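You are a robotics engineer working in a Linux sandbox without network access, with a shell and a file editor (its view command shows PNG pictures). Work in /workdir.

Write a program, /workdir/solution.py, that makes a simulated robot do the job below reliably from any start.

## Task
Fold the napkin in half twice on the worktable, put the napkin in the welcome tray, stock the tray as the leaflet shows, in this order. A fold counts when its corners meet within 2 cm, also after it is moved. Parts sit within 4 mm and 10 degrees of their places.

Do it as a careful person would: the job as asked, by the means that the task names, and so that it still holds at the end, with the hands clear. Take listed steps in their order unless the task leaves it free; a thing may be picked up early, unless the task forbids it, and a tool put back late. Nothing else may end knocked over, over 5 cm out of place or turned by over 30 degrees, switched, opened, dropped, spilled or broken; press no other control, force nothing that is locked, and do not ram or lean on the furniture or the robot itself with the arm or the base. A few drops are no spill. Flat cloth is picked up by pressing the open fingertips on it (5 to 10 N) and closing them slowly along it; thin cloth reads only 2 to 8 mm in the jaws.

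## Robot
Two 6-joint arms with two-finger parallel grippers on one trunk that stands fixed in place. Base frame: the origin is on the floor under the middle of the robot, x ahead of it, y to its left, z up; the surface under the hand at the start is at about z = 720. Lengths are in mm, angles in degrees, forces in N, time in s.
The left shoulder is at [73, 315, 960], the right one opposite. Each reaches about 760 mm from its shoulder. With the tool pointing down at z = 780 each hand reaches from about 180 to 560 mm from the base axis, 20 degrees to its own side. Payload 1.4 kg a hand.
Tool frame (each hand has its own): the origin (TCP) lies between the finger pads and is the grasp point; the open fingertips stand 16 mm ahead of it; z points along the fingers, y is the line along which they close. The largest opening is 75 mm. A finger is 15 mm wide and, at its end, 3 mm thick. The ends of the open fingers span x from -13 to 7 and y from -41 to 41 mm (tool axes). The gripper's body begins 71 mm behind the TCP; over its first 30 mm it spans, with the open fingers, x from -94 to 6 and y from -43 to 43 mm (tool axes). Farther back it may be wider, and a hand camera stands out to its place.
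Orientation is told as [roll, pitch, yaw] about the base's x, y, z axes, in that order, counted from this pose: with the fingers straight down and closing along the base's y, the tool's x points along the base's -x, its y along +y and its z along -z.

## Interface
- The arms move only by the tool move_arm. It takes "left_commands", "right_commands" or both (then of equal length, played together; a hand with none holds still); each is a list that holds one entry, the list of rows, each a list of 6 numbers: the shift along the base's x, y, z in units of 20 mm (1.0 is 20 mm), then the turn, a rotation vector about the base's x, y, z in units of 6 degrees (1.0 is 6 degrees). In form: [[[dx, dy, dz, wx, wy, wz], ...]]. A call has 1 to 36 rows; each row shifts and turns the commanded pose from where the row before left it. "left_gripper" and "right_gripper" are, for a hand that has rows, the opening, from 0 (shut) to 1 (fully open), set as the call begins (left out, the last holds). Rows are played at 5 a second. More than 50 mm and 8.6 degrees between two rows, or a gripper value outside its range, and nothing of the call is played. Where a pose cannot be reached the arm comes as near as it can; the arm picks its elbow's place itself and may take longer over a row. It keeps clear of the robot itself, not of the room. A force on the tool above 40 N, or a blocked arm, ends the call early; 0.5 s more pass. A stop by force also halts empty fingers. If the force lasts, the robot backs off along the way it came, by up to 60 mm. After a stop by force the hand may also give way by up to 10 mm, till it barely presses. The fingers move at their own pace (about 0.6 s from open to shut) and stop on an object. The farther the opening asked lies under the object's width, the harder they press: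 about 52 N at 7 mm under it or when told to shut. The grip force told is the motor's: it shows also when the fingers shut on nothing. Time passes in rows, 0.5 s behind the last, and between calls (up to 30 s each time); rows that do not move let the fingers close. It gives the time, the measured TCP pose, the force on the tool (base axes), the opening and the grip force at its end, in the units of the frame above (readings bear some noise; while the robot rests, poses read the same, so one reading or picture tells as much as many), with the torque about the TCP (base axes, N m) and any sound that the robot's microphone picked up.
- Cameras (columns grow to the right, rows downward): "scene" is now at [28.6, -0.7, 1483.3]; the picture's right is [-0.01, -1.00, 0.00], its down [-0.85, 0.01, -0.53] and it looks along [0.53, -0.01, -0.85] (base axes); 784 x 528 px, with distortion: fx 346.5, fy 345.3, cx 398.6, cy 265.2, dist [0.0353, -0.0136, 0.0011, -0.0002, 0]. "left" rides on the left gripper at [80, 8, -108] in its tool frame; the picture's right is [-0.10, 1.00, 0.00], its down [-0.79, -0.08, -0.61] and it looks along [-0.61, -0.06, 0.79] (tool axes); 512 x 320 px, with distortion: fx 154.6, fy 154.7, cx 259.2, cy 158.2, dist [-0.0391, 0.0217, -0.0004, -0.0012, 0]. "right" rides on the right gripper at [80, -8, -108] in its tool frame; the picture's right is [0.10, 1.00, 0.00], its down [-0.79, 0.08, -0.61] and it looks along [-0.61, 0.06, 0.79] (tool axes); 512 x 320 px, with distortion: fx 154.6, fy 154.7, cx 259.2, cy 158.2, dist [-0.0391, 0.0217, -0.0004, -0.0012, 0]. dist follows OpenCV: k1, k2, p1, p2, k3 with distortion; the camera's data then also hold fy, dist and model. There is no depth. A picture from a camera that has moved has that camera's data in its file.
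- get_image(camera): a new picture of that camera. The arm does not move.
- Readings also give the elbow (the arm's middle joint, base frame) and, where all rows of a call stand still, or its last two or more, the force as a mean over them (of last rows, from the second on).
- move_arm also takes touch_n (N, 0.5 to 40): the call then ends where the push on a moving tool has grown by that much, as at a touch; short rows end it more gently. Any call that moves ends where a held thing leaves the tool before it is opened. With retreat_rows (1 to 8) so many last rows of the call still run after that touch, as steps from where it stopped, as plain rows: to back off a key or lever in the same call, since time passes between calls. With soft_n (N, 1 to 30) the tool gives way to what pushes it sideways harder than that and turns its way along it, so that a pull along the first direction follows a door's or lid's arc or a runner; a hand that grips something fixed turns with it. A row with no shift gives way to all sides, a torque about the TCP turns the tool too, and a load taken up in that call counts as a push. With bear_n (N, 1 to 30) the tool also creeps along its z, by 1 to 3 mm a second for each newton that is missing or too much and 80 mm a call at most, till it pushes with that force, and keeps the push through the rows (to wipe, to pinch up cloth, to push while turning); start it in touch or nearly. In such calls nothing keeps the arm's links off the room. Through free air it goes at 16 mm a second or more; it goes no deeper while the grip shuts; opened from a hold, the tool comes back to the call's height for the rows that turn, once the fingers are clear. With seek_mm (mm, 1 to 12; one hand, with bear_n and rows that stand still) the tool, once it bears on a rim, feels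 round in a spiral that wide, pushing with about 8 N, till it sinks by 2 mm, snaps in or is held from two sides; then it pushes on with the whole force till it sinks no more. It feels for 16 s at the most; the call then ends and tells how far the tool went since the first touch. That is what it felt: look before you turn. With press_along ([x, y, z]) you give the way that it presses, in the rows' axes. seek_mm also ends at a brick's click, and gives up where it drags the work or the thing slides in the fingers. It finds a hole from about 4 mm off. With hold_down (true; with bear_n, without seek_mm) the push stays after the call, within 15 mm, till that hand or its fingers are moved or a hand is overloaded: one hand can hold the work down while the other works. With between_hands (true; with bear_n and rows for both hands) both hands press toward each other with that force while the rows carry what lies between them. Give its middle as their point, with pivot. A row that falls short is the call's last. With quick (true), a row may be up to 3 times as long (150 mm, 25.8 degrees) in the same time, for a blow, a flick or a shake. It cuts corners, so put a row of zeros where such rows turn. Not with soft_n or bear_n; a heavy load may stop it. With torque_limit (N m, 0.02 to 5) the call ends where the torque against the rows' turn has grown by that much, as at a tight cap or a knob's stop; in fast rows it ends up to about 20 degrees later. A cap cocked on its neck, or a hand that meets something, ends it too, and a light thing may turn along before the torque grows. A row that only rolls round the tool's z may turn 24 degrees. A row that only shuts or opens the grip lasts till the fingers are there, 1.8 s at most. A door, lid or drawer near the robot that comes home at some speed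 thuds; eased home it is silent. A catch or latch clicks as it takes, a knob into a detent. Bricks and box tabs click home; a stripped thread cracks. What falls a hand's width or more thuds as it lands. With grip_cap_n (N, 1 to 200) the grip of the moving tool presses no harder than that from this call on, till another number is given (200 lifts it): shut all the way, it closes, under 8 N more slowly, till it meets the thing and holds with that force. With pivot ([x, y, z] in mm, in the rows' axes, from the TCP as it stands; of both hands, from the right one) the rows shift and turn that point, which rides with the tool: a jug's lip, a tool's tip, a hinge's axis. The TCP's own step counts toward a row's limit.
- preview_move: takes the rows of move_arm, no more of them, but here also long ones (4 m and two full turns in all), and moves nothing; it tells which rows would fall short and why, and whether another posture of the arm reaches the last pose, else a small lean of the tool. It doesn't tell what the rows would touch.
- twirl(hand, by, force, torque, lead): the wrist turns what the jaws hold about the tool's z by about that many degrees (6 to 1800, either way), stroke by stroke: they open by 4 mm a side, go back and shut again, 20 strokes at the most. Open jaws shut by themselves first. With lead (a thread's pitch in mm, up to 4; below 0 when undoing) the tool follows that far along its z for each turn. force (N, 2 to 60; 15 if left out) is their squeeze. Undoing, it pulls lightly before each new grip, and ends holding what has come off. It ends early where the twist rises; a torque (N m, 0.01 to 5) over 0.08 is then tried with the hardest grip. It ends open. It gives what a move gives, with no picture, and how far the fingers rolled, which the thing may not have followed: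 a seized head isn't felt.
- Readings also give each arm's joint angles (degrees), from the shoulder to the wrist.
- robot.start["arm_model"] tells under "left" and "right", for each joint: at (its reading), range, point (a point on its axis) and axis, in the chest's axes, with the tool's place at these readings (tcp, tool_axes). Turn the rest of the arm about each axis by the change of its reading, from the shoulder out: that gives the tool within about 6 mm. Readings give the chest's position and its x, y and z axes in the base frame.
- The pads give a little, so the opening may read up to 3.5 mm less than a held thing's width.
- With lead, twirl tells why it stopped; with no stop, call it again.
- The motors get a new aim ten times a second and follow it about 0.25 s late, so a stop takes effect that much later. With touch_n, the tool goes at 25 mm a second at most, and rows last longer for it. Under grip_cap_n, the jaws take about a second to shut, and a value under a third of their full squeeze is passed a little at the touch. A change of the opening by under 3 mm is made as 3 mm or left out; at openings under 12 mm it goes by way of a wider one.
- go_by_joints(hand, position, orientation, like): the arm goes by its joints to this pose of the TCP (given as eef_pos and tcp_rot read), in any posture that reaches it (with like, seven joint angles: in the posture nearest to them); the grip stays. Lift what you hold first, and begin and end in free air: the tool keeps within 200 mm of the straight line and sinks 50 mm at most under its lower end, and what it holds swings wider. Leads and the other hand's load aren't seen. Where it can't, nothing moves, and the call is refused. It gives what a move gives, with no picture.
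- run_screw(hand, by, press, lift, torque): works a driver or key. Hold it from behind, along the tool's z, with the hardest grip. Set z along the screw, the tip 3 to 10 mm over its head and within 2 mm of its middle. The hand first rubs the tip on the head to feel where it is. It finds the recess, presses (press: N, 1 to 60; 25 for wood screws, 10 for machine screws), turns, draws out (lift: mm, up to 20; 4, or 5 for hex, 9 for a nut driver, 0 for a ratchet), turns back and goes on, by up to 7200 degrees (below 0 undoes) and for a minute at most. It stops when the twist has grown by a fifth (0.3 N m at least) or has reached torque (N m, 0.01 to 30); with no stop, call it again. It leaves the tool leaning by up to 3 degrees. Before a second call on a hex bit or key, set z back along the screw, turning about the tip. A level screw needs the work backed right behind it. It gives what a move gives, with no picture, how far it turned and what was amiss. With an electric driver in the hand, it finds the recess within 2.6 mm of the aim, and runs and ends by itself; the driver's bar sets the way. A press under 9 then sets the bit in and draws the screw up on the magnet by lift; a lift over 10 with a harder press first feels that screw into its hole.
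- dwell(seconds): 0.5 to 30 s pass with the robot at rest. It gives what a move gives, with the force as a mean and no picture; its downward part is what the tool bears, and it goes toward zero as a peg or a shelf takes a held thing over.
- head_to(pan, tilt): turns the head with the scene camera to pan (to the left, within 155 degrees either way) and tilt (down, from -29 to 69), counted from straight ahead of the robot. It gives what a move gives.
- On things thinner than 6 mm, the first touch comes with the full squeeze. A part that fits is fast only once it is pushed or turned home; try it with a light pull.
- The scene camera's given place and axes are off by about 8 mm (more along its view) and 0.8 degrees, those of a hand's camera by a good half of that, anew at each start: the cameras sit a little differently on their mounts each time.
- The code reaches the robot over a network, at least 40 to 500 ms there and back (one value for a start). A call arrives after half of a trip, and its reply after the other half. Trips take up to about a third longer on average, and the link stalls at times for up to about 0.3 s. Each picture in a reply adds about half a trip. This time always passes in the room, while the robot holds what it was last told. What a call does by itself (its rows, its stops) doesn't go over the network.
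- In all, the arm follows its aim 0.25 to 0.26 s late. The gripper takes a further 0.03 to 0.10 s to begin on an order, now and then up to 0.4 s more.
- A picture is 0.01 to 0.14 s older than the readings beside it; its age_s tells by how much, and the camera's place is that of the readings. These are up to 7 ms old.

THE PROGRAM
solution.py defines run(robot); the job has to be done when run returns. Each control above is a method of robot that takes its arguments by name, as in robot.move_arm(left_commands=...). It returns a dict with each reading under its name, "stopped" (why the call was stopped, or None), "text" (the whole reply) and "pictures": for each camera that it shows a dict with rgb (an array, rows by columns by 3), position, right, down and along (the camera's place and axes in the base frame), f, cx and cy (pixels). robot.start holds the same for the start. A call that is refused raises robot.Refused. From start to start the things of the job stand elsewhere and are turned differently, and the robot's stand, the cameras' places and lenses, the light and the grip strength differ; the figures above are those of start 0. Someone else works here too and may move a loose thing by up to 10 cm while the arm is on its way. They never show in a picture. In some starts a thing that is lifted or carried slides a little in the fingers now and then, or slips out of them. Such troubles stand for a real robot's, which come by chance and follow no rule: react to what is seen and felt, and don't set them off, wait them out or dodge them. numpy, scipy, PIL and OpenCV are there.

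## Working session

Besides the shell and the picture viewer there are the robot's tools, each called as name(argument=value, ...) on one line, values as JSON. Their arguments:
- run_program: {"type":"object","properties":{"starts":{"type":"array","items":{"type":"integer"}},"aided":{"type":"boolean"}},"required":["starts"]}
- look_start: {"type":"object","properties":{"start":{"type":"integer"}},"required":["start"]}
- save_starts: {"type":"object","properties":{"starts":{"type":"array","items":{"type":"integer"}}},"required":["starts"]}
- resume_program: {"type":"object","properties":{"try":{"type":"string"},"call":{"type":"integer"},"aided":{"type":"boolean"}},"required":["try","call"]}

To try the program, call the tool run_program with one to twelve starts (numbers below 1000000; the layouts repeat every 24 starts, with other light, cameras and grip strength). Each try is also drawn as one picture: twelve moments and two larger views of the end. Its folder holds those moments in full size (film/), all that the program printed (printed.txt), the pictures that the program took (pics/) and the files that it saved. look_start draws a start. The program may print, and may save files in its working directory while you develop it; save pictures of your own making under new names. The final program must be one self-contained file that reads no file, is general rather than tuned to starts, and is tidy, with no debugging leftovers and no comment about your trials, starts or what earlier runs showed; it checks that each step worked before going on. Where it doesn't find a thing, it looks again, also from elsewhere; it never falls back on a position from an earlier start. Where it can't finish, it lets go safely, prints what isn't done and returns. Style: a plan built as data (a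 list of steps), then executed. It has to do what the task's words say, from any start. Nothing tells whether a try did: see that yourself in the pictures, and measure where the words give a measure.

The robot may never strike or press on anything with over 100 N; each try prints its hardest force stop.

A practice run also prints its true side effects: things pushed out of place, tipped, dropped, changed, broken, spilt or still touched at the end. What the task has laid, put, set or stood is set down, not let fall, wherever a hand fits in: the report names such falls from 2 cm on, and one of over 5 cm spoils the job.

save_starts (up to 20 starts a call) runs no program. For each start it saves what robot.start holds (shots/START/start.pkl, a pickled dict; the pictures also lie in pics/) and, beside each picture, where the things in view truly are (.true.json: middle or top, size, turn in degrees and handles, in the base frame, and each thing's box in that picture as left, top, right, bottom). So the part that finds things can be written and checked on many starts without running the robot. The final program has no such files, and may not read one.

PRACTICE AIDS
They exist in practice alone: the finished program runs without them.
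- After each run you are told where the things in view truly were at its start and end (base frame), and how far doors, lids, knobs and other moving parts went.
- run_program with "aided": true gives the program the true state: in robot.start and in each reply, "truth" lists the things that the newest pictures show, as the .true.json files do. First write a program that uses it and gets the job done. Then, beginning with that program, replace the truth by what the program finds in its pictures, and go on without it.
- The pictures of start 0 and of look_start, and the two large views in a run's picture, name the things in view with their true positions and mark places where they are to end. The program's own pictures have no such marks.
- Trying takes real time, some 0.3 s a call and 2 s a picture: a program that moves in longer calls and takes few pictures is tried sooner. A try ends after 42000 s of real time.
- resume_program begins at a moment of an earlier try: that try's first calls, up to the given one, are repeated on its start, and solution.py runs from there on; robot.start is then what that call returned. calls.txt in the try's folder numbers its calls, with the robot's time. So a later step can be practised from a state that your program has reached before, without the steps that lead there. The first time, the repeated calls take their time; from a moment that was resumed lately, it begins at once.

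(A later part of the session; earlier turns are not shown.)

```bash
cd /workdir/dev; cat src/g_cloth.py hs.py p_lab.py | head -c 29000
```

```text
# ---------------------------------------------------------------- seeing the napkin

NAPKIN = 288.0
CHECK = 27.0


@dataclass
class Bend:
    """A convex bend of an outline: its point, the ways along the outline from it, and its angle."""
    point: np.ndarray
    ahead: np.ndarray
    behind: np.ndarray
    angle: float
    index: int

    @property
    def inward(self):
        return heading(bearing(self.ahead) + self.angle / 2)

    @property
    def hold(self):
        """Where to pinch it, and the hand's yaw."""
        inset = np.clip(19 / np.tan(np.radians(self.angle / 2)), 15, 38)
        return self.point + inset * self.inward, bearing(self.inward)


@dataclass
class Cloth:
    """The napkin's outline on the table, counter-clockwise, a point every two millimetres.

    `weave` holds, for each point, four times the direction of the checks beside it as a complex number.
    """
    outline: np.ndarray
    weave: np.ndarray
    mask: np.ndarray
    points: np.ndarray = None
    redness: np.ndarray = None

    def phase(self, point, across):
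        """How far a point lies beyond the middle of the nearest red stripe, counted along `across`."""
        d = self.points - point
        weights = np.exp(-(d @ across / 20) ** 2 / 2 - (d @ np.cross(Z, across) / 25) ** 2 / 2)
        return -np.angle((weights * self.redness) @ np.exp(2j * np.pi * (d @ across) / CHECK)) * CHECK / (2 * np.pi)

    @property
    def area(self):
        return cv2.contourArea(self.outline[:, :2].astype(np.float32))

    @property
    def middle(self):
        m = cv2.moments(self.outline[:, :2].astype(np.float32))
        return np.array([m['m10'] / m['m00'], m['m01'] / m['m00'], TABLE_Z])

    def corners(self):
        """The corners of the four straight sides that fit the outline best: near right, far right, far left, near left."""
        box = cv2.boxPoints(cv2.minAreaRect(self.outline[:, :2].astype(np.float32))).astype(float)
        box = np.c_[box, np.full(4, TABLE_Z)]
        box = box[np.argsort([bearing(p - box.mean(0)) for p in box])]
        sides = []
        for a, b in zip(box, np.roll(box, -1, axis=0)):
            u = unit(b - a)
            n = np.cross(Z, u)
            s, d = (self.outline - a) @ u, (self.outline - a) @ n
            near = (np.abs(s / norm(b - a) - 0.5) < 0.42) & (d < 0.4 * np.abs((box - a) @ n).max())
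            slope, offset = np.polyfit(s[near], d[near], 1) if near.sum() > 5 else (0, 0)
            sides.append((a + offset * n, u + slope * n))
        return np.array([p + u * np.linalg.lstsq(np.c_[u, -v], q - p, rcond=None)[0][0]
                         for (p, u), (q, v) in zip(sides[-1:] + sides[:-1], sides)])

    def sides(self):
        """The lengths of the right, far, left and near side."""
        corners = self.corners()
        return np.linalg.norm(np.roll(corners, -1, axis=0) - corners, axis=1)

    def bends(self):
        n = 14
        ahead, behind = (np.roll(self.outline, k, axis=0) - self.outline for k in (-n, n))
        angles = np.degrees(np.arctan2(np.cross(ahead, behind)[:, 2], (ahead * behind).sum(1))) % 360
        bends = []
        for i in np.flatnonzero((angles == ndimage.minimum_filter1d(angles, 2 * n + 1, mode='wrap')) & (angles < 165)):
            sides = [self.outline.take(i + way * np.arange(4, 24), axis=0, mode='wrap') for way in (1, -1)]
            u, v = (unit(side[10:].mean(0) - side[:10].mean(0)) for side in sides)
            along = np.linalg.lstsq(np.c_[u, -v], sides[1].mean(0) - sides[0].mean(0), rcond=None)[0][0]
            tip = sides[0].mean(0) + along * u - self.outline[i]
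            bends.append(Bend(self.outline[i] + unit(tip) * min(norm(tip), 6), u, v, (bearing(v) - bearing(u)) % 360, i))
        return [bend for bend in bends if bend.angle < 165]

    def alignment(self, indices, way):
        """How well the checks beside these points of the outline follow a direction, from -1 to 1."""
        return (self.weave.take(indices, mode='wrap') * np.exp(-4j * np.radians(bearing(way)))).real.mean()

    def squareness(self, bend):
        """How much a bend looks like one of the napkin's own corners, from 0 to 1."""
        steps = np.arange(4, 24)
        aligned = min(self.alignment(bend.index + steps, bend.ahead), self.alignment(bend.index - steps, bend.behind))
        return np.clip(aligned / 0.6, 0, 1) * np.clip((35 - abs(bend.angle - 88)) / 20, 0, 1)

    def hems(self):
        """Stretches of the outline between two bends as (merit, start, end). Long, straight ones along the checks are best."""
        found = []
        for a, b in itertools.permutations(self.bends(), 2):
            chord = b.point - a.point
            part = np.arange(a.index, a.index + (b.index - a.index) % len(self.outline)) % len(self.outline)
            if 110 < norm(chord) < 1.25 * NAPKIN and 2 * len(part) < 1.5 * norm(chord):
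                off = np.abs((self.outline[part] - a.point) @ np.cross(Z, unit(chord)))
                merit = norm(chord) * (0.3 + 0.7 * self.alignment(part, chord)) - 2.5 * off.mean()
                merit += sum(50 * self.squareness(bend) - 0.4 * max(bend.angle - 100, 0) for bend in (a, b))
                found.append((merit - 3 * max(norm(chord) - NAPKIN - 14, 0), a, b))
        return sorted(found, key=lambda hem: -hem[0])

    def far_sides(self):
        """For a heap: pairs of bends, far enough apart for two hands, as (merit, right, left). The farthest are best."""
        return [(2 * (a.point[0] + b.point[0]), a, b) for a, b in itertools.permutations(self.bends(), 2)
                if b.point[1] - a.point[1] > 105]


def find_cloth(view, table, ignored, height=TABLE_Z + 3):
    """The largest patch of red and white checks on the table, outside the `ignored` cells."""
    points = table.points + (height - TABLE_Z) * Z
    uv = view.project(points)
    L = logs(sample(view.rgb.astype(np.float32), uv))
    red, yellow = blur(L[..., 0] - L[..., 1], 0.5), blur(L[..., 1] - L[..., 2], 0.6)
    wood = table.known & view.shows(uv)
    paler = np.median(yellow[wood]) - yellow
    pale = (paler > 0.165) & (L.max(-1) > 3.7) & view.shows(uv) & ~ignored
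    checks = shrink(pale & (red > np.median(red[wood]) + 0.3), 1)
    count, labels, stats, _ = cv2.connectedComponentsWithStats(shrink(grow(pale & grow(checks, 15), 1), 2).astype(np.uint8))
    if count < 2 or stats[1:, 4].max() * CELL ** 2 < 6000:
        raise Trouble('the napkin is not seen')
    mask = ndimage.binary_fill_holes(grow(labels == 1 + stats[1:, 4].argmax(), 2) & pale)
    fine = cv2.resize(blur(mask, 0.8), None, fx=2, fy=2) > 0.5
    contour = max(cv2.findContours(fine.astype(np.uint8), cv2.RETR_EXTERNAL, cv2.CHAIN_APPROX_NONE)[0], key=len)[:, 0]
    line = table.low + (contour[:, ::-1] - 0.5) * CELL / 2
    line = ndimage.gaussian_filter1d(line, 1.5, axis=0, mode='wrap')
    if cv2.contourArea(line.astype(np.float32), True) < 0:
        line = line[::-1]
    marks = np.r_[0, np.cumsum(np.linalg.norm(np.diff(line, axis=0), axis=1))]
    line = resampled(line, marks, np.arange(0, marks[-1], 2))
    cells = tuple(np.clip((line - table.low) / CELL, 0, np.array(mask.shape) - 1).astype(int).T)
    inner = shrink(mask, 1)
    pattern = (red - blur(red * inner, 5) / (blur(inner, 5) + 1e-4)) * inner
    ways, power = np.arange(0, 180, 15), []
    for way in ways:
        phase = points @ heading(way) * 2 * np.pi / CHECK
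        power.append(blur(blur(pattern * np.cos(phase), 6) ** 2 + blur(pattern * np.sin(phase), 6) ** 2, 4)[cells])
    weave = np.exp(4j * np.radians(ways)) @ power / (np.sum(power, axis=0) + 1e-9)
    weave /= np.abs(weave) + 0.15
    return Cloth(np.c_[line, np.full(len(line), TABLE_Z)], weave, mask, table.points[inner], pattern[inner])
"""dev harness: logging wrappers round the built module"""
import sys,pickle,time,os,traceback
sys.path.insert(0,'/workdir/dev')
import sol
from sol import *
np.set_printoptions(precision=1,suppress=True,linewidth=200)
_F=None; STATE=dict(n=0,t=0,truth=None,t0=time.time(),pics=[])
def log(*a):
    global _F
    if _F is None: _F=open('log.txt','w')
    _F.write(f"[{STATE['n']} {STATE['t']:.0f}s {time.time()-STATE['t0']:.0f}r] "+' '.join(str(x) for x in a)+'\n');_F.flush()
_call=Body.call
def call(self,control,**k):
    r=_call(self,control,**k); STATE['n']+=1; STATE['t']=r.get('time_s',STATE['t'])
    if r.get('truth') is not None: STATE['truth']=r['truth']
    if control!='preview_move':
      for l in r['text'].split('\n'):
        if any(w in l for w in('reach','sound','touch','left the','slip','heard')): log('   !',l[:160])
    if r['stopped']: log('   stopped',r['stopped'])
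    return r
Body.call=call
def truth(name):
    T=[t for t in STATE['truth'] or [] if t['name']==name and 'centre' in t]
    return T[0] if T else None
def ypl(R):
    a=Rotation.from_matrix(R@DOWN.T).as_euler('xyz',degrees=True); return np.array([a[2],-a[1],a[0]])
def keep(view,tag,**k):
    STATE['pics'].append(dict(n=STATE['n'],view=view,tag=tag,truth=STATE['truth'],**k))
_look=Body.look
def look(self,arm,*a,**k):
    v=_look(self,arm,*a,**k); fit,w,g,sp=self.last_fit
    log(f'  look {arm.name} fit {fit:.2f} innov',w.p-g.p,np.degrees(turn_of(w.R@g.R.T)),'resid',w.p-v.p,'at',arm.pose[0],ypl(arm.pose[1]),'mount',arm.mount,f'{arm.tip_match:.2f}')
    keep(v,arm.name,pose=arm.pose,read=arm.read,opening=arm.opening,fit=fit,raw=w)
    return v
Body.look=look
def dump(): pickle.dump(STATE['pics'],open('pics.pkl','wb'))
def guarded(f):
    def run(robot):
        if 'arm_model' not in robot.start:
            pass
        try: f(robot)
        except Exception: log(traceback.format_exc()); print('EXC',traceback.format_exc()[-300:])
        finally: dump()
    return run

def setup(robot):
    """aided dev start: park, level, map in the true frame"""
    b=Body(robot)
    b.play({a:a.along_joints(a.joints(park(a))) for a in b.arms}); b.call('head_to',pan=0,tilt=58)
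    head,mid=level_on_table(b.picture('scene'))
    off=flat(mid-[t for t in STATE['truth'] if t['name']=='worktable'][0]['top'][:2]); log('map off',off)
    head=head.moved(-off); M=TableMap(mid-off[:2])
    t=truth('welcome tray'); d=(M.points-t['centre'])@turn(np.radians(t['yaw'])*Z)
    cov=(abs(d[...,0])<140)&(abs(d[...,1])<200); M.add(head,cov)
    return b,head,M,cov
def park(a): return np.array([150,a.side*555,1000.]),tool(a.side*70,10)
def startno(): return int(os.getcwd().split('start')[-1])

def tsolids():
    if STATE.get('sid') is not STATE['all']: STATE['sid']=STATE['all']; STATE['sol']=_tsolids()
    return STATE['sol']
def _tsolids():
    out=[]
    for t in STATE['all']:
        if 'centre' in t and 'size' in t and t['name']!='napkin':
            R=turn(np.radians(t['yaw'])*Z); h=np.array(t['size'])/2; c=np.array(t['centre'])
            if t.get('tilt',0)>45: h=np.array([h[2],h[2],h[0]]) if 'flask' not in t['name'] else np.array([45,45,20])
            if t['name']=='welcome tray': out+=Tray(c,t['yaw']).solids(); continue
            if 'leaflet' in t['name']: out.append(Solid(c+[50,0,0],R,h-[0,50,0])); continue
            out.append(Solid(c,R,h))
    return out
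def aided(cls,robot):
    class W(cls):
        def things(s): return tsolids()
    globals()['W']=W; W.__qualname__='W'; W.__module__='hs'
    w=W(robot); w.park(); w.body.call('head_to',pan=0,tilt=58)
    head,mid=level_on_table(w.body.picture('scene')); STATE['all']=STATE['truth']
    off=flat(mid-[t for t in STATE['truth'] if t['name']=='worktable'][0]['top'][:2]); log('map off',off)
    w.head=head.moved(-off); w.table=M=TableMap(mid-off[:2])
    t=truth('welcome tray'); d=(M.points-t['centre'])@turn(np.radians(t['yaw'])*Z)
    w.covered=(abs(d[...,0])<122)&(abs(d[...,1])<186); M.add(w.head,w.covered)
    w.N=N=np.array(truth('napkin')['centre'])
    for d,z,yaw in [((-90,135),900,25),((-40,135),890,-10),((-100,125),800,-20)]:
        w.travel({a:w.leaned(a,at_height(N+[d[0],a.side*d[1],0],z),tool(-a.side*yaw)) for a in w.arms})
        for a in w.arms: w.look(a)
    return w
def save(w,name):
    r=w.body.robot; w.body.robot=None; pickle.dump((w.__dict__,STATE['all']),open(name+'.pkl','wb')); w.body.robot=r; log('SAVED',name,'after call',STATE['n'])
def resumed(cls,robot,path):
    class W(cls):
        def things(s): return tsolids()
    w=W.__new__(W); w.__dict__,STATE['all']=pickle.load(open(path,'rb')); w.body.robot=robot; return w
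def nap(tag=''):
    t=truth('napkin')
    if t: log('NAP',tag,t['top_z'],t['lies_open'],np.array(t['own_corners']).astype(int).tolist())
    return t
if hasattr(sol,'Worker'):
    _ov=Worker.overview
    def ov(s):
        v=_ov(s); keep(v,'scene'); nap(); return v
    Worker.overview=ov
    _gr=Body.grip
    def gr(s,o,*a,**k):
        r=_gr(s,o,*a,**k); log('  grip',*[f'{x.name} {x.opening} {x.squeeze}N nib {nib_of(x.pose)} {ypl(x.pose[1])} F {x.force}' for x in o]); return r
    Body.grip=gr
def variant():
    L=open('/workdir/dev/variants.txt').read().strip().split('\n'); open('/workdir/dev/variants.txt','w').write('\n'.join(L[1:])); log('VARIANT',L[0]); return eval(L[0])
def OC(): return np.array(truth('napkin')['own_corners'],float)
def gaps():
    oc=OC(); return [round(norm(oc[i]-oc[j])) for i,j in ((0,1),(2,3),(1,2),(3,0),(0,2),(1,3))]
def hooks(w):
    def hook(tag,pinches=None):
        if tag=='plan':
            STATE['pics'][-1]['poses']=[p.pose for p in pinches.values()]; log('PLAN',[(p.point.round(),round(p.yaw),p.lean) for p in pinches.values()]); return
        log('  ',tag,*[f'{a.name[0]} open {a.opening} nib {nib_of(a.pose)}' for a in w.arms])
        if tag in('hang','over','down'): w.overview(); STATE['pics'][-1]['tag']=tag
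        if tag in ('hang',):
            for a in w.arms:
                if a.opening<74 or nib_of(a.pose)[2]<740: keep(w.body.picture(a.name),'h'+tag)
    sol.HOOK=hook
def see(w,tag):
    c=w.see_cloth(); STATE['pics'][-1]['cloth']=c; log('SEE',tag,'area',round(c.area/NAPKIN**2,2),'sides',c.sides().round(),'true',truth('napkin')['lies_open'],gaps(),OC()[:,2]-720); return c
def ccw():
    oc=OC(); oc[:,2]=720; return oc[np.argsort([bearing(p-oc.mean(0)) for p in oc])]

def ttray():
    t=[t for t in STATE['all'] if t['name']=='welcome tray' and 'centre' in t][0]; return Tray(np.array(t['centre']),t['yaw'])
import sys; sys.path.insert(0,'/workdir/dev')
from hs import *
import random
def survey(w):
    A=w.left; rng=random.Random(startno()); w.park(w.right)
    parts=[t for t in STATE['all'] if 'centre' in t and any(k in t['name'] for k in('flask','jar','cup','bell','heart'))]
    def view(arm,c,yaw,back,tag,z0):
        for z in range(z0,900,15):
            try:
                pose=w.leaned(arm,at_height(c-back*heading(yaw),z),tool(yaw),6.0,room=10.0)
                if clearance(arm.shape(arm.joints(pose),75),w.solids())>18: break
            except Trouble: pose=None
        if pose is None: return
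        try: w.travel({arm:pose},{arm:75}); w.look(arm); STATE['pics'][-1]['about']=tag
        except Trouble as e: log('survey',e)
    for t in sorted(parts,key=lambda t:t['centre'][1]):
        c=np.array(t['centre']); out=bearing(c-A.chain.base); view(A,c,out+rng.uniform(-60,60),rng.uniform(0,40),t['name'],800)
    w.park(A); T=ttray(); A=w.right
    for x,y in((-55,120),(55,120),(0,0)):
        c=T.at(x,y,748); view(A,c,bearing(c-A.chain.base)+rng.uniform(-30,30),rng.uniform(0,50),'tray',790)
    w.park(); w.overview(); STATE['pics'][-1]['about']='survey'
    for pan,tilt in((30,52),(-35,52)):
        w.body.call('head_to',pan=pan,tilt=tilt); keep(w.body.picture('scene'),'pan',about='survey')
    w.body.call('head_to',pan=0,tilt=58); head,mid=level_on_table(w.body.picture('scene')); w.head=head.moved(flat((w.table.low+w.table.high)/2-mid)); dump()
def hk(w):
    def hook(tag,a=None):
        if tag=='plan': STATE['pics'][-1]['poses']=[p.pose for p in a.values()]; log('PLAN',[(p.point.round(),round(p.yaw),p.lean) for p in a.values()]); STATE['P']=a; return
        if tag=='note': log('NOTE',a); return
        if tag in('pressed','shut'): log('  ',tag,*[f'{x.name[0]} open {x.opening} off {nib_of(x.pose)-p.point} F {x.force}' for x,p in STATE['P'].items()]); return
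        if w.stage and tag in('hang',): w.overview(); STATE['pics'][-1].update(tag='hang',stage=w.stage); log('HANG',w.stage,gaps(),OC()[:,2]-720)
        if w.stage and tag=='down': keep(w.body.picture('right'),'hdown',stage=w.stage)
        if tag=='tent': keep(w.body.picture(list(STATE['P'])[1].name),'htent',stage=w.stage)
    sol.HOOK=hook
def look_at(w,tag):
    c=see(w,tag); STATE['pics'][-1].update(stage=w.stage,what=tag); return c
def from_tray(w):
    A=w.right; oc=OC(); c=oc[oc[:,2].argmax()]; T=ttray(); p=at_height(c+28*unit(flat(T.bed-c)),726)
    for k in range(5):
        P=w.choose_pinches({A:Pinch(p,bearing(p-A.chain.base),40)},80)
        if P: break
        p=p+12*unit(flat(T.bed-p))
    way=heading(100); place=w.free_places()[0]; end=place+120*way; start=end-250*way
    w.lay(first([w.plan_lay(P,[start+380*Z,start+330*Z,(start+end)/2+160*Z,end+5*Z],Y)],'no way from tray'))
def cycle(w,rng):
    P.update(snap=rng.choice([0,1]),blift=rng.choice([0,14]),side=rng.choice([-1,-1,1]),edge=rng.choice([1,-1]),along=rng.choice([72,30]),shift=rng.choice([12,24]),wide=rng.choice([0,10]))
    log('CYCLE',{k:P[k] for k in('snap','blift','side','edge','along','shift','wide')}); w.stage=0; best=0; stale=0
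    for i in range(9):
        c=look_at(w,'spread')
        if len(w.grips)==2 and w.lies_open(c): break
        stale=0 if c.area>best+2500 else stale+1; best=max(best,c.area); one=stale==3 or (i==0 and 0.22<c.area/NAPKIN**2<0.35)
        if one: best=0
        try: w.spread_once(c,one)
        except Trouble as e: log('TROUBLE',e,[a.opening for a in w.arms])
    else: return
    w.stage=1; w.fold_once(c); c=look_at(w,'fold1')
    if sorted(gaps())[1]>24: return
    save(w,f'half{STATE["n"]}'); w.stage=2; w.fold_again(c); c=look_at(w,'fold2')
    if max(gaps())>45: return
    save(w,f'quarter{STATE["n"]}'); w.stage=3; w.put_in_tray(c,ttray()); w.park(); w.overview(); STATE['pics'][-1].update(stage=3,what='tray')
    log('SEE tray',gaps(),(OC()-ttray().bed)@ttray().axes); w.stage=0
    if time.time()-STATE['t0']<LIMIT: from_tray(w)
LIMIT=2400
@guarded
def run(robot):
    w=aided(NapkinWork,robot); survey(w); hk(w); rng=random.Random(startno())
    while time.time()-STATE['t0']<LIMIT:
        try: cycle(w,rng)
        except Trouble as e: log('TROUBLE',e,traceback.format_exc().split('\n')[-6:-3])
        dump()
```

```bash
cd /workdir/dev; cat t35.py | head -c 3000; echo; cat sm2.py | head -c 1500; echo; grep -h -E "fold1|fold2|HANG 2|tray \[" ../runs/040_start{192,197,210,214,196}/log.txt | cut -c1-170 | head -40
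```

```text
from vw import *
import os
ims=[]; S=int(os.environ.get('S',150))
for r in sys.argv[2:]:
  for p in load(r):
    if p.get('what') not in sys.argv[1].split(',') and p['tag']+str(p.get('stage')) not in sys.argv[1].split(','): continue
    v=p['view']; t=tr(p,'napkin')
    if v.rgb.shape[0]>400:
        c=np.array(t['centre']); H=int(os.environ.get('H',190)); im=top(p,c,H,1.0)
        for pose in p.get('poses',[]):
            n=nib_of(pose); f=lambda k:(int(c[1]+H-k[1]),int(c[0]+H-k[0])); cv2.line(im,f(n-25*pose[1][:,1]),f(n+25*pose[1][:,1]),(0,255,0),3)
        lab=f"{r[-3:]} {p['n']} "+(f"{p['cloth'].area/NAPKIN**2:.2f}" if 'cloth' in p else '')
    else: im=cv2.resize(v.rgb[50:270,146:366],(380,380),interpolation=cv2.INTER_CUBIC); lab=f"{r[-3:]} {p['n']}"
    im=cv2.resize(im,(S,S),interpolation=cv2.INTER_AREA); cv2.putText(im,lab,(2,11),0,.4,(0,60,0),1); ims.append(im)
sheet(ims,int(os.environ.get('C',9)))

import sys,glob,re
for d in sorted(glob.glob(f'/workdir/runs/{sys.argv[1]}_*')):
    o=d.split('start')[-1]+':'; last=''
    for l in open(d+'/log.txt'):
        l=re.sub(r'^\[[^]]*\] ','',l.strip())
        if l.startswith('CYCLE'): t=' ||'
        elif l.startswith('SEE spread'): t=' '+l.split()[3][1:]
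        elif l.startswith('SEE fold'): t=' F'+l[8]+str([int(x) for x in re.findall(r'true \S+ \[([^]]*)\]',l)[0].split(',')]).replace(' ','')
        elif l.startswith('SEE tray'): t=' TRAY'+l[9:l.index(']')+1].replace(' ','')
        elif l.startswith('TROUBLE'): t=' !'+l[8:].split('[')[0][:34]
        elif l.startswith('stopped'): t=' STOP'
        else: continue
        if t!=last or not t.startswith(' !'): o+=t
        last=t
    o=re.sub(r'(( \|\|[^|]*?){1})\1{2,}',r'\1 xN',o); print(o[:int(sys.argv[2]) if len(sys.argv)>2 else 420])

[120 256s 768r] SEE fold1 area 0.48 sides [135. 285. 142. 290.] true 0.49 [282, 290, 10, 3, 288, 284] [1. 7. 1. 1.]
[138 291s 915r] HANG 2 [23, 8, 36, 29, 26, 41] [22. 29.  1.  1.]
[145 308s 971r] SEE fold2 area 0.25 sides [146. 143. 141. 149.] true 0.27 [6, 20, 36, 50, 41, 46] [6. 9. 1. 1.]
[161 376s 1161r] SEE fold1 area 0.49 sides [137. 288. 145. 288.] true 0.5 [16, 14, 282, 286, 298, 270] [ 1.  2. 12. 11.]
[181 418s 1383r] HANG 2 [27, 35, 53, 25, 54, 28] [33. 60. 49. 44.]
[188 435s 1447r] SEE fold2 area 0.24 sides [160. 148. 113. 145.] true 0.26 [13, 21, 34, 40, 37, 31] [1. 5. 1. 2.]
[207 481s 1640r] SEE tray [22, 42, 39, 10, 49, 13] [[ -76.   58.   15.]
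[534 815s 2072r] SEE fold1 area 0.49 sides [288. 146. 288. 139.] true 0.49 [290, 287, 12, 10, 294, 284] [ 8.  3.  5. 16.]
[554 851s 2212r] HANG 2 [35, 49, 22, 19, 43, 46] [ 6. 10. 11. 21.]
[561 868s 2266r] SEE fold2 area 0.24 sides [144. 147. 139. 139.] true 0.26 [6, 20, 13, 17, 13, 20] [1. 6. 8. 2.]
[579 911s 2417r] SEE tray [12, 50, 99, 141, 91, 149] [[-78.6  66.1   1. ]
[120 289s 825r] SEE fold1 area 0.48 sides [140. 288. 137. 287.] true 0.5 [293, 295, 4, 10, 293, 294] [1. 1. 1. 9.]
[335 799s 2755r] SEE fold1 area 0.47 sides [133. 288. 144. 283.] true 0.49 [9, 11, 286, 284, 281, 289] [ 9.  2. 15.  8.]
[356 837s 2889r] HANG 2 [32, 16, 36, 30, 45, 29] [22.  1.  2. 12.]
[363 853s 2933r] SEE fold2 area 0.26 sides [158. 153. 128. 147.] true 0.28 [19, 34, 19, 42, 32, 45] [1. 1. 1. 1.]
[383 897s 3090r] SEE tray [26, 15, 190, 150, 166, 175] [[ 45.9  87.8   1. ]
```

```bash
cd /workdir/dev; cat mock.py | head -c 5000; echo; cat t31.py | head -c 3000; which gcc g++ cc clang; python -c "import numba" 2>&1 | tail -1
```

```text
"""offline kinematic stand-in for the robot"""
import sys,json,pickle; sys.path.insert(0,'/workdir/dev')
import sol
from sol import *
import hs
import traceback
NAMES=['finger']*2*len(FINGER)+['body']*9+['neck','m1','m2','wrist','rod','rod','cam']+['fore']*7
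class Mock:
    class Refused(Exception): pass
    def __init__(s,n):
        s.start=pickle.load(open(f'/workdir/shots/{n%24}/start.pkl','rb')); s.arms={k:Arm(k,s.start) for k in('left','right')}
        s.cmd={k:a.read for k,a in s.arms.items()}; s.qc={k:a.q.copy() for k,a in s.arms.items()}; s.open={k:75. for k in s.arms}
        s.t=0; s.solids=lambda:[]; s.held=1.5; s.reset()
    def reset(s): s.gap=s.room=1e3; s.j3=1e3; s.short=0
    def reply(s,text=''):
        r=dict(stopped=None,text=text,time_s=s.t)
        for k,a in s.arms.items():
            p,R=a.chain.pose(a.q); y=hs.ypl(R); q=np.zeros(7); q[JOINTS]=np.degrees(a.q)
            r.update({k+'_eef_pos':p,k+'_tcp_rot':[y[2],-y[1],y[0]],k+'_joint angles':q,k+'_opening':s.open[k],k+'_finger_force':0,k+'_contact_force':[0,0,0]})
        return r
    def head_to(s,**k): return s.reply()
    def dwell(s,**k): return s.reply()
    def move_arm(s,**k):
        c0=dict(s.cmd); text=''; n=max(len(k.get(a+'_commands',[[]])[0]) for a in s.arms); assert 1<=n<=36; s.t+=n/5+.8
        for h in s.arms:
            if h+'_gripper' in k: s.open[h]=k[h+'_gripper']*75 or s.held
        for i in range(n):
            for h,a in s.arms.items():
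                if h+'_commands' not in k: continue
                r=np.array(k[h+'_commands'][0][i]); assert norm(r[:3])<=2.5 and norm(r[3:])<=8.6/6,r
                c=s.cmd[h]=s.cmd[h][0]+20*r[:3],turn(np.radians(6*r[3:]))@s.cmd[h][1]; q=a.chain.solve(c,0)
                if q is None: text='out of reach'; s.short+=1; s.short==1 and print('SHORT',h,i,n,np.degrees(s.qc[h]).round(),c[0].round(),hs.ypl(c[1]).round(),'belief err',s.w and [(x.chain.pose(x.q+x.lag)[0]-c0[h][0]).round() for x in s.w.arms if x.name==h],[f.name for f in traceback.extract_stack() if 'sol.py' in f.filename][-6:-2]); s.cmd[h]=a.chain.pose(s.qc[h]); continue
                s.qc[h]=q; a.q=np.clip(a.q,q-SLACK,q+SLACK); s.j3=min(s.j3,np.degrees(q[2]))
            S=[a.shape(a.q,s.open[h]) for h,a in s.arms.items()]; g=gap_between(*S); s.near(S)
            if g<s.gap: s.gap=g; a,b=S; D=np.linalg.norm(a[0][:,None]-b[0][None],axis=-1)-a[1][:,None]-b[1][None]; i_,j_=np.unravel_index(D.argmin(),D.shape); s.gapwhy=[NAMES[i_],NAMES[j_],a[0][i_].round()]+[f'{f.name}:{f.lineno}' for f in traceback.extract_stack()][-8:-4]
        return s.reply(text)
    def near(s,S):
        for (c,r),h in zip(S,s.arms):
            for j,x in enumerate(s.solids()):
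                d=x.distance(c+max(0,718-c[:,2].min())*Z)-r
                if d.min()<s.room:
                    s.room=d.min(); s.why=f"({h} {NAMES[d.argmin()]} vs {j}@{x.centre.round()} nib {nib_of(s.arms[h].chain.pose(s.arms[h].q)).round()} in {[f.name for f in traceback.extract_stack() if 'sol.py' in f.filename][-7:-3]})"
    def report(s):
        r=f'gap {s.gap:.0f} {s.gapwhy if s.gap<32 else ""} room {s.room:.0f} {s.why if s.room<4 else ""} j3 {s.j3:.0f} short {s.short} t {s.t:.0f}'; s.reset(); return r
def true_things(n):
    T=json.load(open(f'/workdir/shots/{n%24}/pics/000_scene.true.json')); return T if isinstance(T,list) else T['things']
def worker(cls,n,all_=None):
    hs.log=lambda *a:None
    m=Mock(n); hs.STATE['all']=T=all_ or true_things(n)
    class W(cls):
        def things(s): return hs.tsolids()
        def look(s,arm): pass
    w=W(m); w.table=TableMap(np.array([t for t in T if t['name']=='worktable'][0]['top'][:2])); m.solids=w.solids; m.w=w
    w.covered=np.zeros_like(w.table.known); return w,m

from mock import *
import time,types
np.set_printoptions(precision=0,suppress=True,linewidth=200)
def rect(c,way,long,wide):
    n=np.cross(Z,way); C=[c-way*long/2-n*wide/2,c+way*long/2-n*wide/2,c+way*long/2+n*wide/2,c-way*long/2+n*wide/2]
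    O=np.concatenate([np.linspace(a,b,int(norm(a-b)/2),endpoint=False) for a,b in zip(C,C[1:]+C[:1])]); return Cloth(O,np.ones(len(O),complex),None,O,np.ones(len(O)))
def free(w):
    Pt=w.table.points; t=hs.ttray(); S=hs.tsolids()+[Solid(t.centre,t.axes,np.r_[TRAY_HALF,20])]; w.free=np.min([x.distance(Pt+z*Z) for x in S for z in (2,10)],axis=0)>3
def job(n):
    w,m=worker(NapkinWork,n); L=[]
    _l=w.lay
    def lay(l,*a): L.append(l); _l(l,*a)
    w.lay=lay; N=[]; sol.HOOK=lambda t,a=None: t=='note' and N.append(a)
    free(w)
    w.park(); c=w.free_places()[0]; o=f'{n} c {c[:2]}'; cl=rect(c,heading(3*(-1)**n),288,288); w.grips=[c+140*X]
    t=[t for t in hs.STATE['all'] if t['name']=='welcome tray' and 'top' in t][0]; tray=hs.ttray(); assert norm(tray.bed-t['top'])<2
    for k,f in enumerate((w.fold_once,w.fold_again,lambda cl:w.put_in_tray(cl,tray))):
        t=time.time(); m.reset()
        try:
            f(cl); t1=time.time()-t; R=hs.ypl(w.right.pose[1]); w.park()
            if k<2:
                l=L[-1]; end=at_height(l.slope[-1],720); way=unit(flat(end-l.slope[0])); cl=rect(end-72*way,way,144,288/(k+1))
                o+=f' | w{bearing(way):.0f} f{N[-1][1]} {(end-72*way)[:2]} {t1:.0f}s '
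            else: o+=f' | {N[-1]} {R} {t1:.0f}s'
            o+=m.report()[:-5] if m.gap<20 or m.room<3 or m.short else ''
        except Trouble as e: o+=f' TROUBLE {e} {time.time()-t:.0f}s'; break
    return o.replace(', ',' ')
from multiprocessing import Pool
if __name__=='__main__': print('\n'.join(Pool(2).map(job,[int(a) for a in sys.argv[1:]],1)))
ModuleNotFoundError: No module named 'numba'which: no gcc in (/usr/local/sbin:/usr/local/bin:/usr/sbin:/usr/bin:/sbin:/bin)
which: no g++ in (/usr/local/sbin:/usr/local/bin:/usr/sbin:/usr/bin:/sbin:/bin)
which: no cc in (/usr/local/sbin:/usr/local/bin:/usr/sbin:/usr/bin:/sbin:/bin)
which: no clang in (/usr/local/sbin:/usr/local/bin:/usr/sbin:/usr/bin:/sbin:/bin)
```

```bash
cd /workdir/dev; S=300 C=4 H=130 python t35.py htent2,hdown2,fold2,tray ../runs/040_start192 ../runs/040_start197 ../runs/040_start210 ../runs/040_start196 2>&1 | tail -3
```

```text
(no output)
```

View /workdir/dev/a.png

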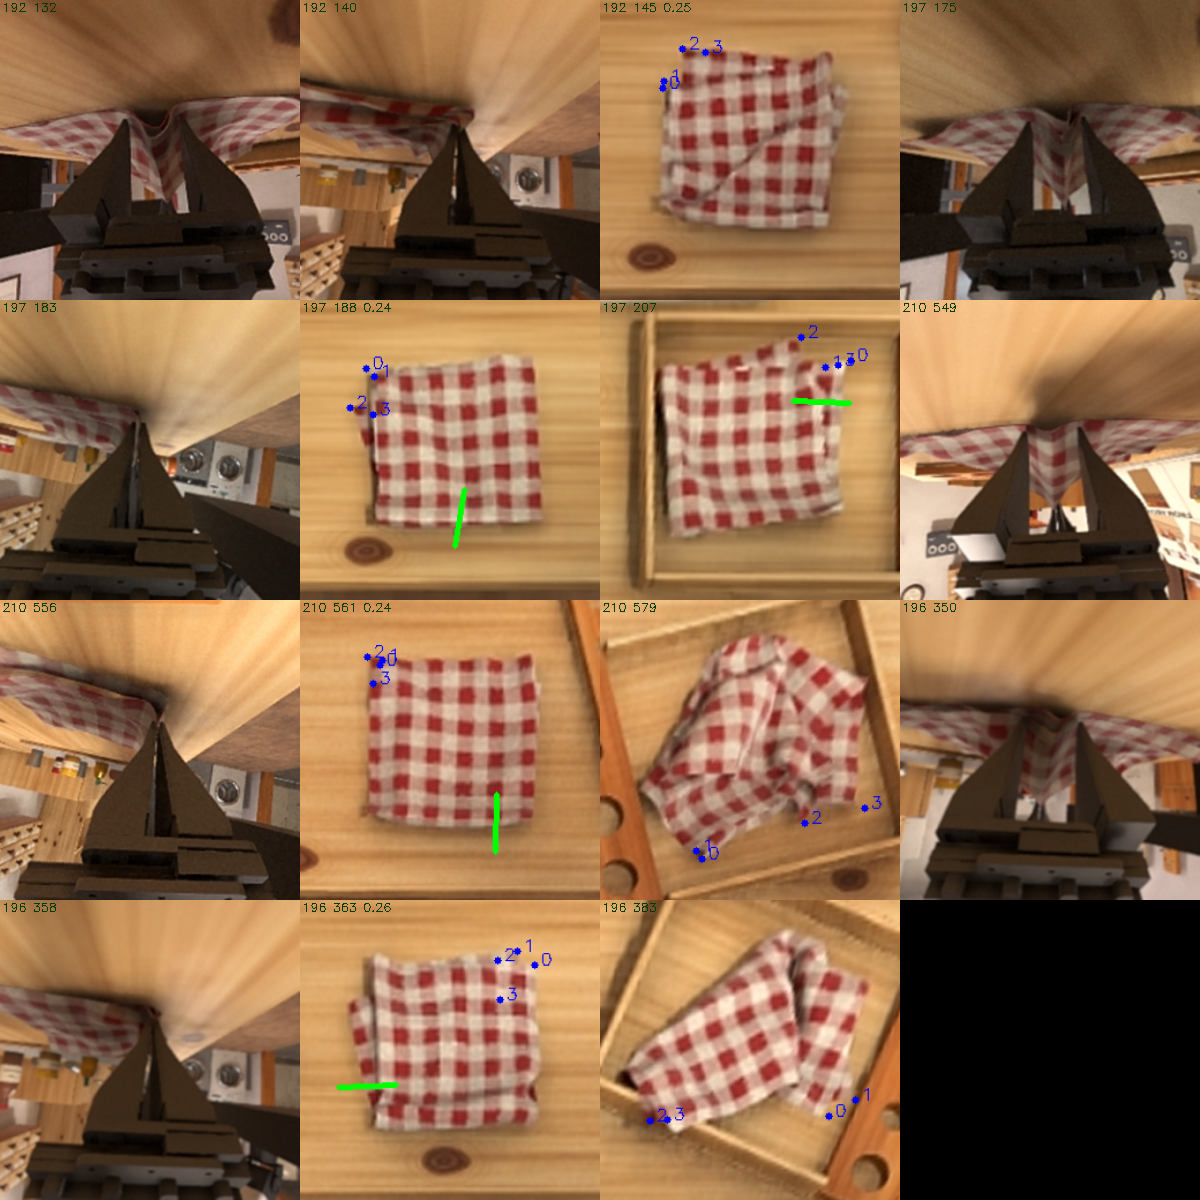

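```bash
cd /workdir/dev; python sm2.py 040 300 | cut -c1-300; S=135 C=11 H=200 python t35.py spread ../runs/040_start192 ../runs/040_start197 ../runs/040_start214 ../runs/040_start207 2>&1 | tail -3
```

```text
192: || .2 .66 .91 F1[282,290,10,3,288,284] F2[6,20,36,50,41,46] || .25 .26 .29 !the napkin is not in the fingers  .32 .42 .59 !the napkin is not in the fingers  .6 .88 .85
193: || .2 .36 .52 .88 .95 F1[293,285,13,17,298,280] !the napkin is not in the fingers  || .35 !a hand fell short of its way  || !a hand fell short of its way  xN
195: || .19 .6 .86 .87 !the napkin is not in the fingers  .81 .82 .49 .64 .83 || .9 .87 !stopped in row 7 (right hand): the .86 .89 .54 .68 .82 .86 !the napkin is not in the fingers  .83
196: || .2 !the napkin is not in the fingers  .3 .57 .72 !the fingers jammed on the table  .73 !the napkin is not in the fingers  .69 .75 .38 !stopped in row 4 (right hand): the .17 || .16 .23 !stopped in row 5 (right hand): the .26 .3 .4 .9 F1[9,11,286,284,281,289] F2[19,34,19,42,32,45] TRAY[26,15,
197: || .2 .57 .72 .88 .91 F1[16,14,282,286,298,270] F2[13,21,34,40,37,31] TRAY[22,42,39,10,49,13] || .38 .43 .44 .46 .45 .48 .76 .88 .87 !a hand fell short of its way 
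202: || .2 .64 !the napkin is not in the fingers  .6 .71 !stopped in row 15 (left hand): the .18 .37 !the hands cannot hold the napkin t .22 .35 .65 || .81 .59 .7 .56 .41 .77 .88 .84 .91 F1[291,278,18,22,298,271] !the napkin is not in the fingers 
206: || .2 !the napkin is not in the fingers  .2 .6 .76 .86 !the napkin is not in the fingers  .88 !the napkin is not in the fingers  .27 .66 .63 || .61 .5 .71 .84 .9 .93 F1[25,18,279,297,296,279]
207: || .2 .67 !the napkin is not in the fingers  .33 .67 .64 .37 .79 .85 .86 || .72 .9 .87 !stopped in row 5 (left hand): the  .82 .82 .4 .73 .87 .93 F1[10,14,295,284,297,282] !there is no room to fold the napki
208: || .2 .58 .92 F1[292,278,4,29,293,276] || .49 !a hand fell short of its way  || !a hand fell short of its way  xN
210: || .2 .58 .64 !the napkin is not in the fingers  .65 .76 .85 .82 !a hand fell short of its way  .82 .9 !a hand fell short of its way  || !a hand fell short of its way  xN || .9 .92 F1[290,287,12,10,294,284] F2[6,20,13,17,13,20] TRAY[12,50,99,141,91,149]
214: || .2 .62 .93 F1[293,295,4,10,293,294] !there is no room to fold the napki || .48 .46 !stopped in row 5 (right hand): the .46 .46 .43 .84 !a hand fell short of its way  .3 .44 .89
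215: || .2 !the napkin is not in the fingers  .18 .53 .75 .81 .88 .9 .91 F1[293,290,11,12,299,284] !a hand fell short of its way  || .39 !the hands cannot hold the napkin t .19 .43 !a hand fell short of its way  .85 .89 .88 .92 F1[8,30,293,268,297,263]
```

View /workdir/dev/a.png

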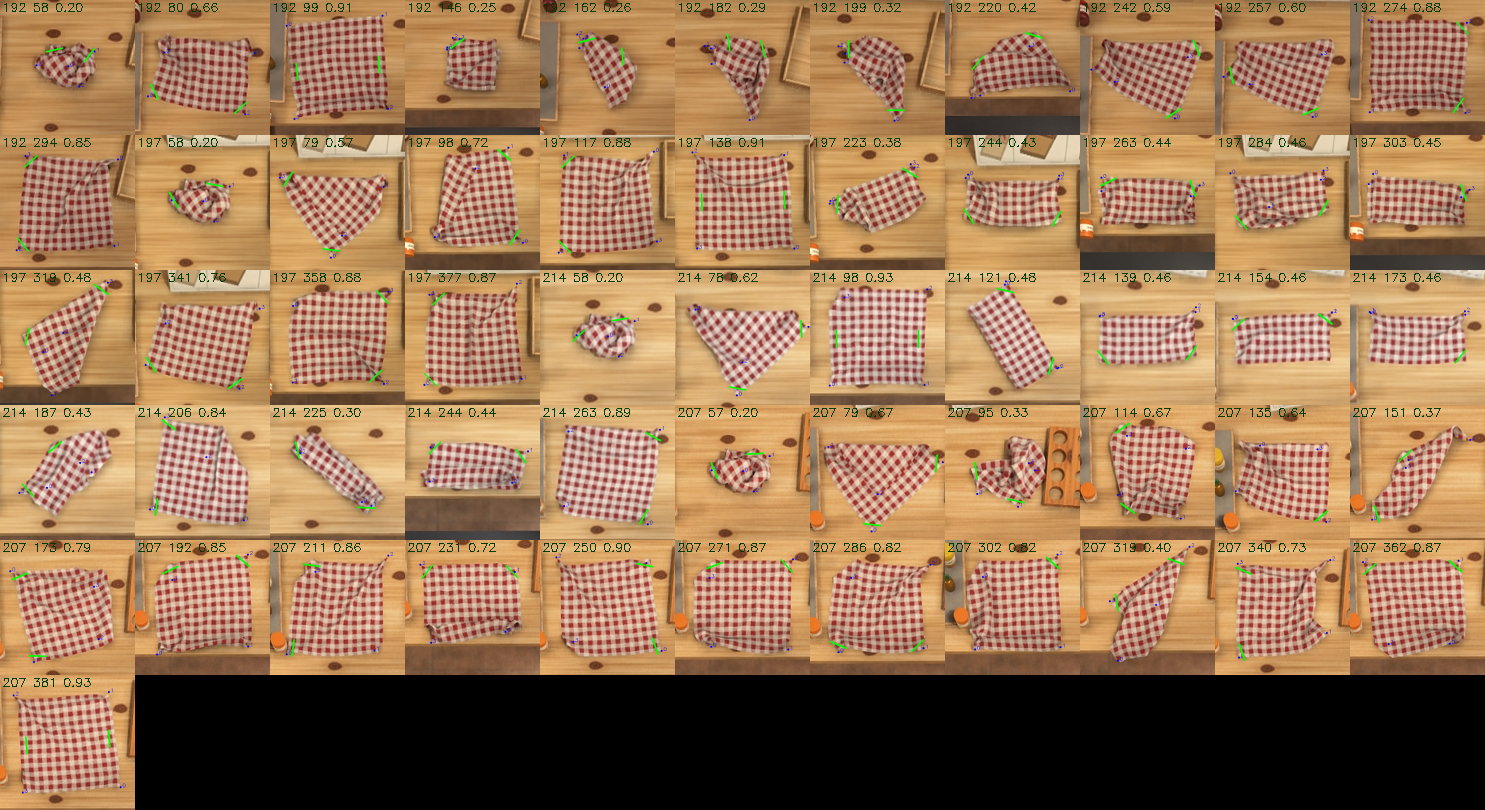

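```bash
cd /workdir/dev; cat t36.py | head -c 1800; python t36.py 040 | cut -c1-220; S=200 C=8 H=190 python t35.py hang1,fold1 ../runs/040_start{192,193,202,206,208,215,214} 2>&1 | tail -3
```

```text
from vw import *
import os,re
np.set_printoptions(precision=0,suppress=True,linewidth=200)
for d in sorted(glob.glob(f'/workdir/runs/{sys.argv[1]}_*')):
    Q=pickle.load(open(d+'/pics.pkl','rb')); last=None; L=open(d+'/log.txt').read().split('\n')
    for i,p in enumerate(Q):
        if p.get('what')=='fold1':
            prev=[q for q in Q[:i] if q.get('what')=='spread'][-1]; hang=[q for q in Q[:i] if q['tag']=='hang'][-1]
            oc=np.array(tr(p,'napkin')['own_corners']); C=p['cloth'].corners(); k=int(norm(C[1]-C[0])<norm(C[2]-C[1])); u=unit(C[k+1]-C[k]); u*=np.sign(u[0]); n=np.cross(Z,u); mid=C.mean(0); n*=np.sign((oc.mean(0)-mid)@n)
            o0=np.array(tr(prev,'napkin')['own_corners']); g=[nib_of(x) for x in prev['poses']]; a=np.cross(unit(g[0]-g[1]),Z); a*=np.sign(a[0]); oh=np.array(tr(hang,'napkin')['own_corners']); o=f"{d[-3:]} {p['n']}"
            note=[l for l in L if 'NOTE' in l and 'snap' in l and int(l[1:].split()[0])<p['n']][-1]; cyc=[l for l in L if 'CYCLE' in l and int(l[1:].split()[0])<p['n']][-1]
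            for end in (-1,1):
                I=[j for j in range(4) if (oc[j]-mid)@u*end>0]; I.sort(key=lambda j:-o0[j][0]); f,b=I; e=oc[f]-oc[b]; gp=min(g,key=lambda x:norm(x-(o0[f]+o0[b])/2))
                o+=f" | far-near: out {e@n:3.0f} along {e@u*end:3.0f} z {oc[f][2]-720:2.0f},{oc[b][2]-720:2.0f} hangdz {oh[b][2]-oh[f][2]:3.0f} len {norm(o0[f]-gp):.0f},{norm(o0[b]-gp):.0f}"
            print(o,'snap',cyc.split("'snap': ")[1][0],re.findall(r'\((-?[0-9.]+)\)',note),'front' ,'far' if np.cross(X,-n)[2]*u[1]>0 else 'near')
192 120 | far-near: out   2 along  -2 z  1, 1 hangdz  -2 len 140,140 | far-near: out   6 along  -6 z  7, 1 hangdz  -9 len 143,139 snap 1 ['-3.3', '1.2'] front far
193 166 | far-near: out -12 along   5 z  1, 1 hangdz  -4 len 144,147 | far-near: out -11 along -13 z  9, 6 hangdz   6 len 127,143 snap 1 ['0.9', '-0.5'] front near
196 335 | far-near: out   7 along   4 z  8,15 hangdz -34 len 123,143 | far-near: out  -4 along  -5 z  9, 2 hangdz -15 len 139,146 snap 1 ['2.2', '-1.5'] front far
197 161 | far-near: out   8 along  12 z 12,11 hangdz  -4 len 146,143 | far-near: out   1 along -16 z  2, 1 hangdz  -8 len 134,148 snap 0 ['-0.3', '0.6'] front far
202 393 | far-near: out  -4 along -19 z 11, 1 hangdz  -9 len 135,142 | far-near: out   5 along   7 z 27,11 hangdz  -2 len 144,122 snap 1 ['-3.6', '-6.5'] front far
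206 335 | far-near: out  11 along  -1 z 15, 1 hangdz   8 len 140,143 | far-near: out  17 along -17 z  1, 3 hangdz   2 len 137,147 snap 0 ['-2.8', '5.7'] front far
207 404 | far-near: out  -8 along  -2 z  8, 1 hangdz  -7 len 134,147 | far-near: out   2 along  13 z  1, 2 hangdz  13 len 145,140 snap 0 ['-0.5', '0.5'] front near
208 120 | far-near: out -24 along -17 z 11,10 hangdz -13 len 126,142 | far-near: out   3 along   1 z  1, 3 hangdz   9 len 149,121 snap 1 ['1.0', '-0.6'] front near
210 534 | far-near: out  -0 along   7 z  8,16 hangdz   3 len 147,136 | far-near: out -12 along  -3 z  3, 5 hangdz  -5 len 142,142 snap 0 ['-0.1', '-4.3'] front near
214 120 | far-near: out   4 along   0 z  1, 1 hangdz   1 len 150,139 | far-near: out   6 along   1 z  9, 1 hangdz  -6 len 125,140 snap 1 ['0.8', '0.4'] front far
215 213 | far-near: out  -8 along   9 z  1, 1 hangdz  -2 len 147,145 | far-near: out -10 along  -5 z  3, 4 hangdz  -6 len 144,144 snap 0 ['0.9', '0.2'] front near
215 379 | far-near: out   7 along   5 z  5, 4 hangdz  -1 len 145,143 | far-near: out  -7 along -29 z  2, 1 hangdz -14 len 135,140 snap 1 ['-0.9', '-1.9'] front far
```

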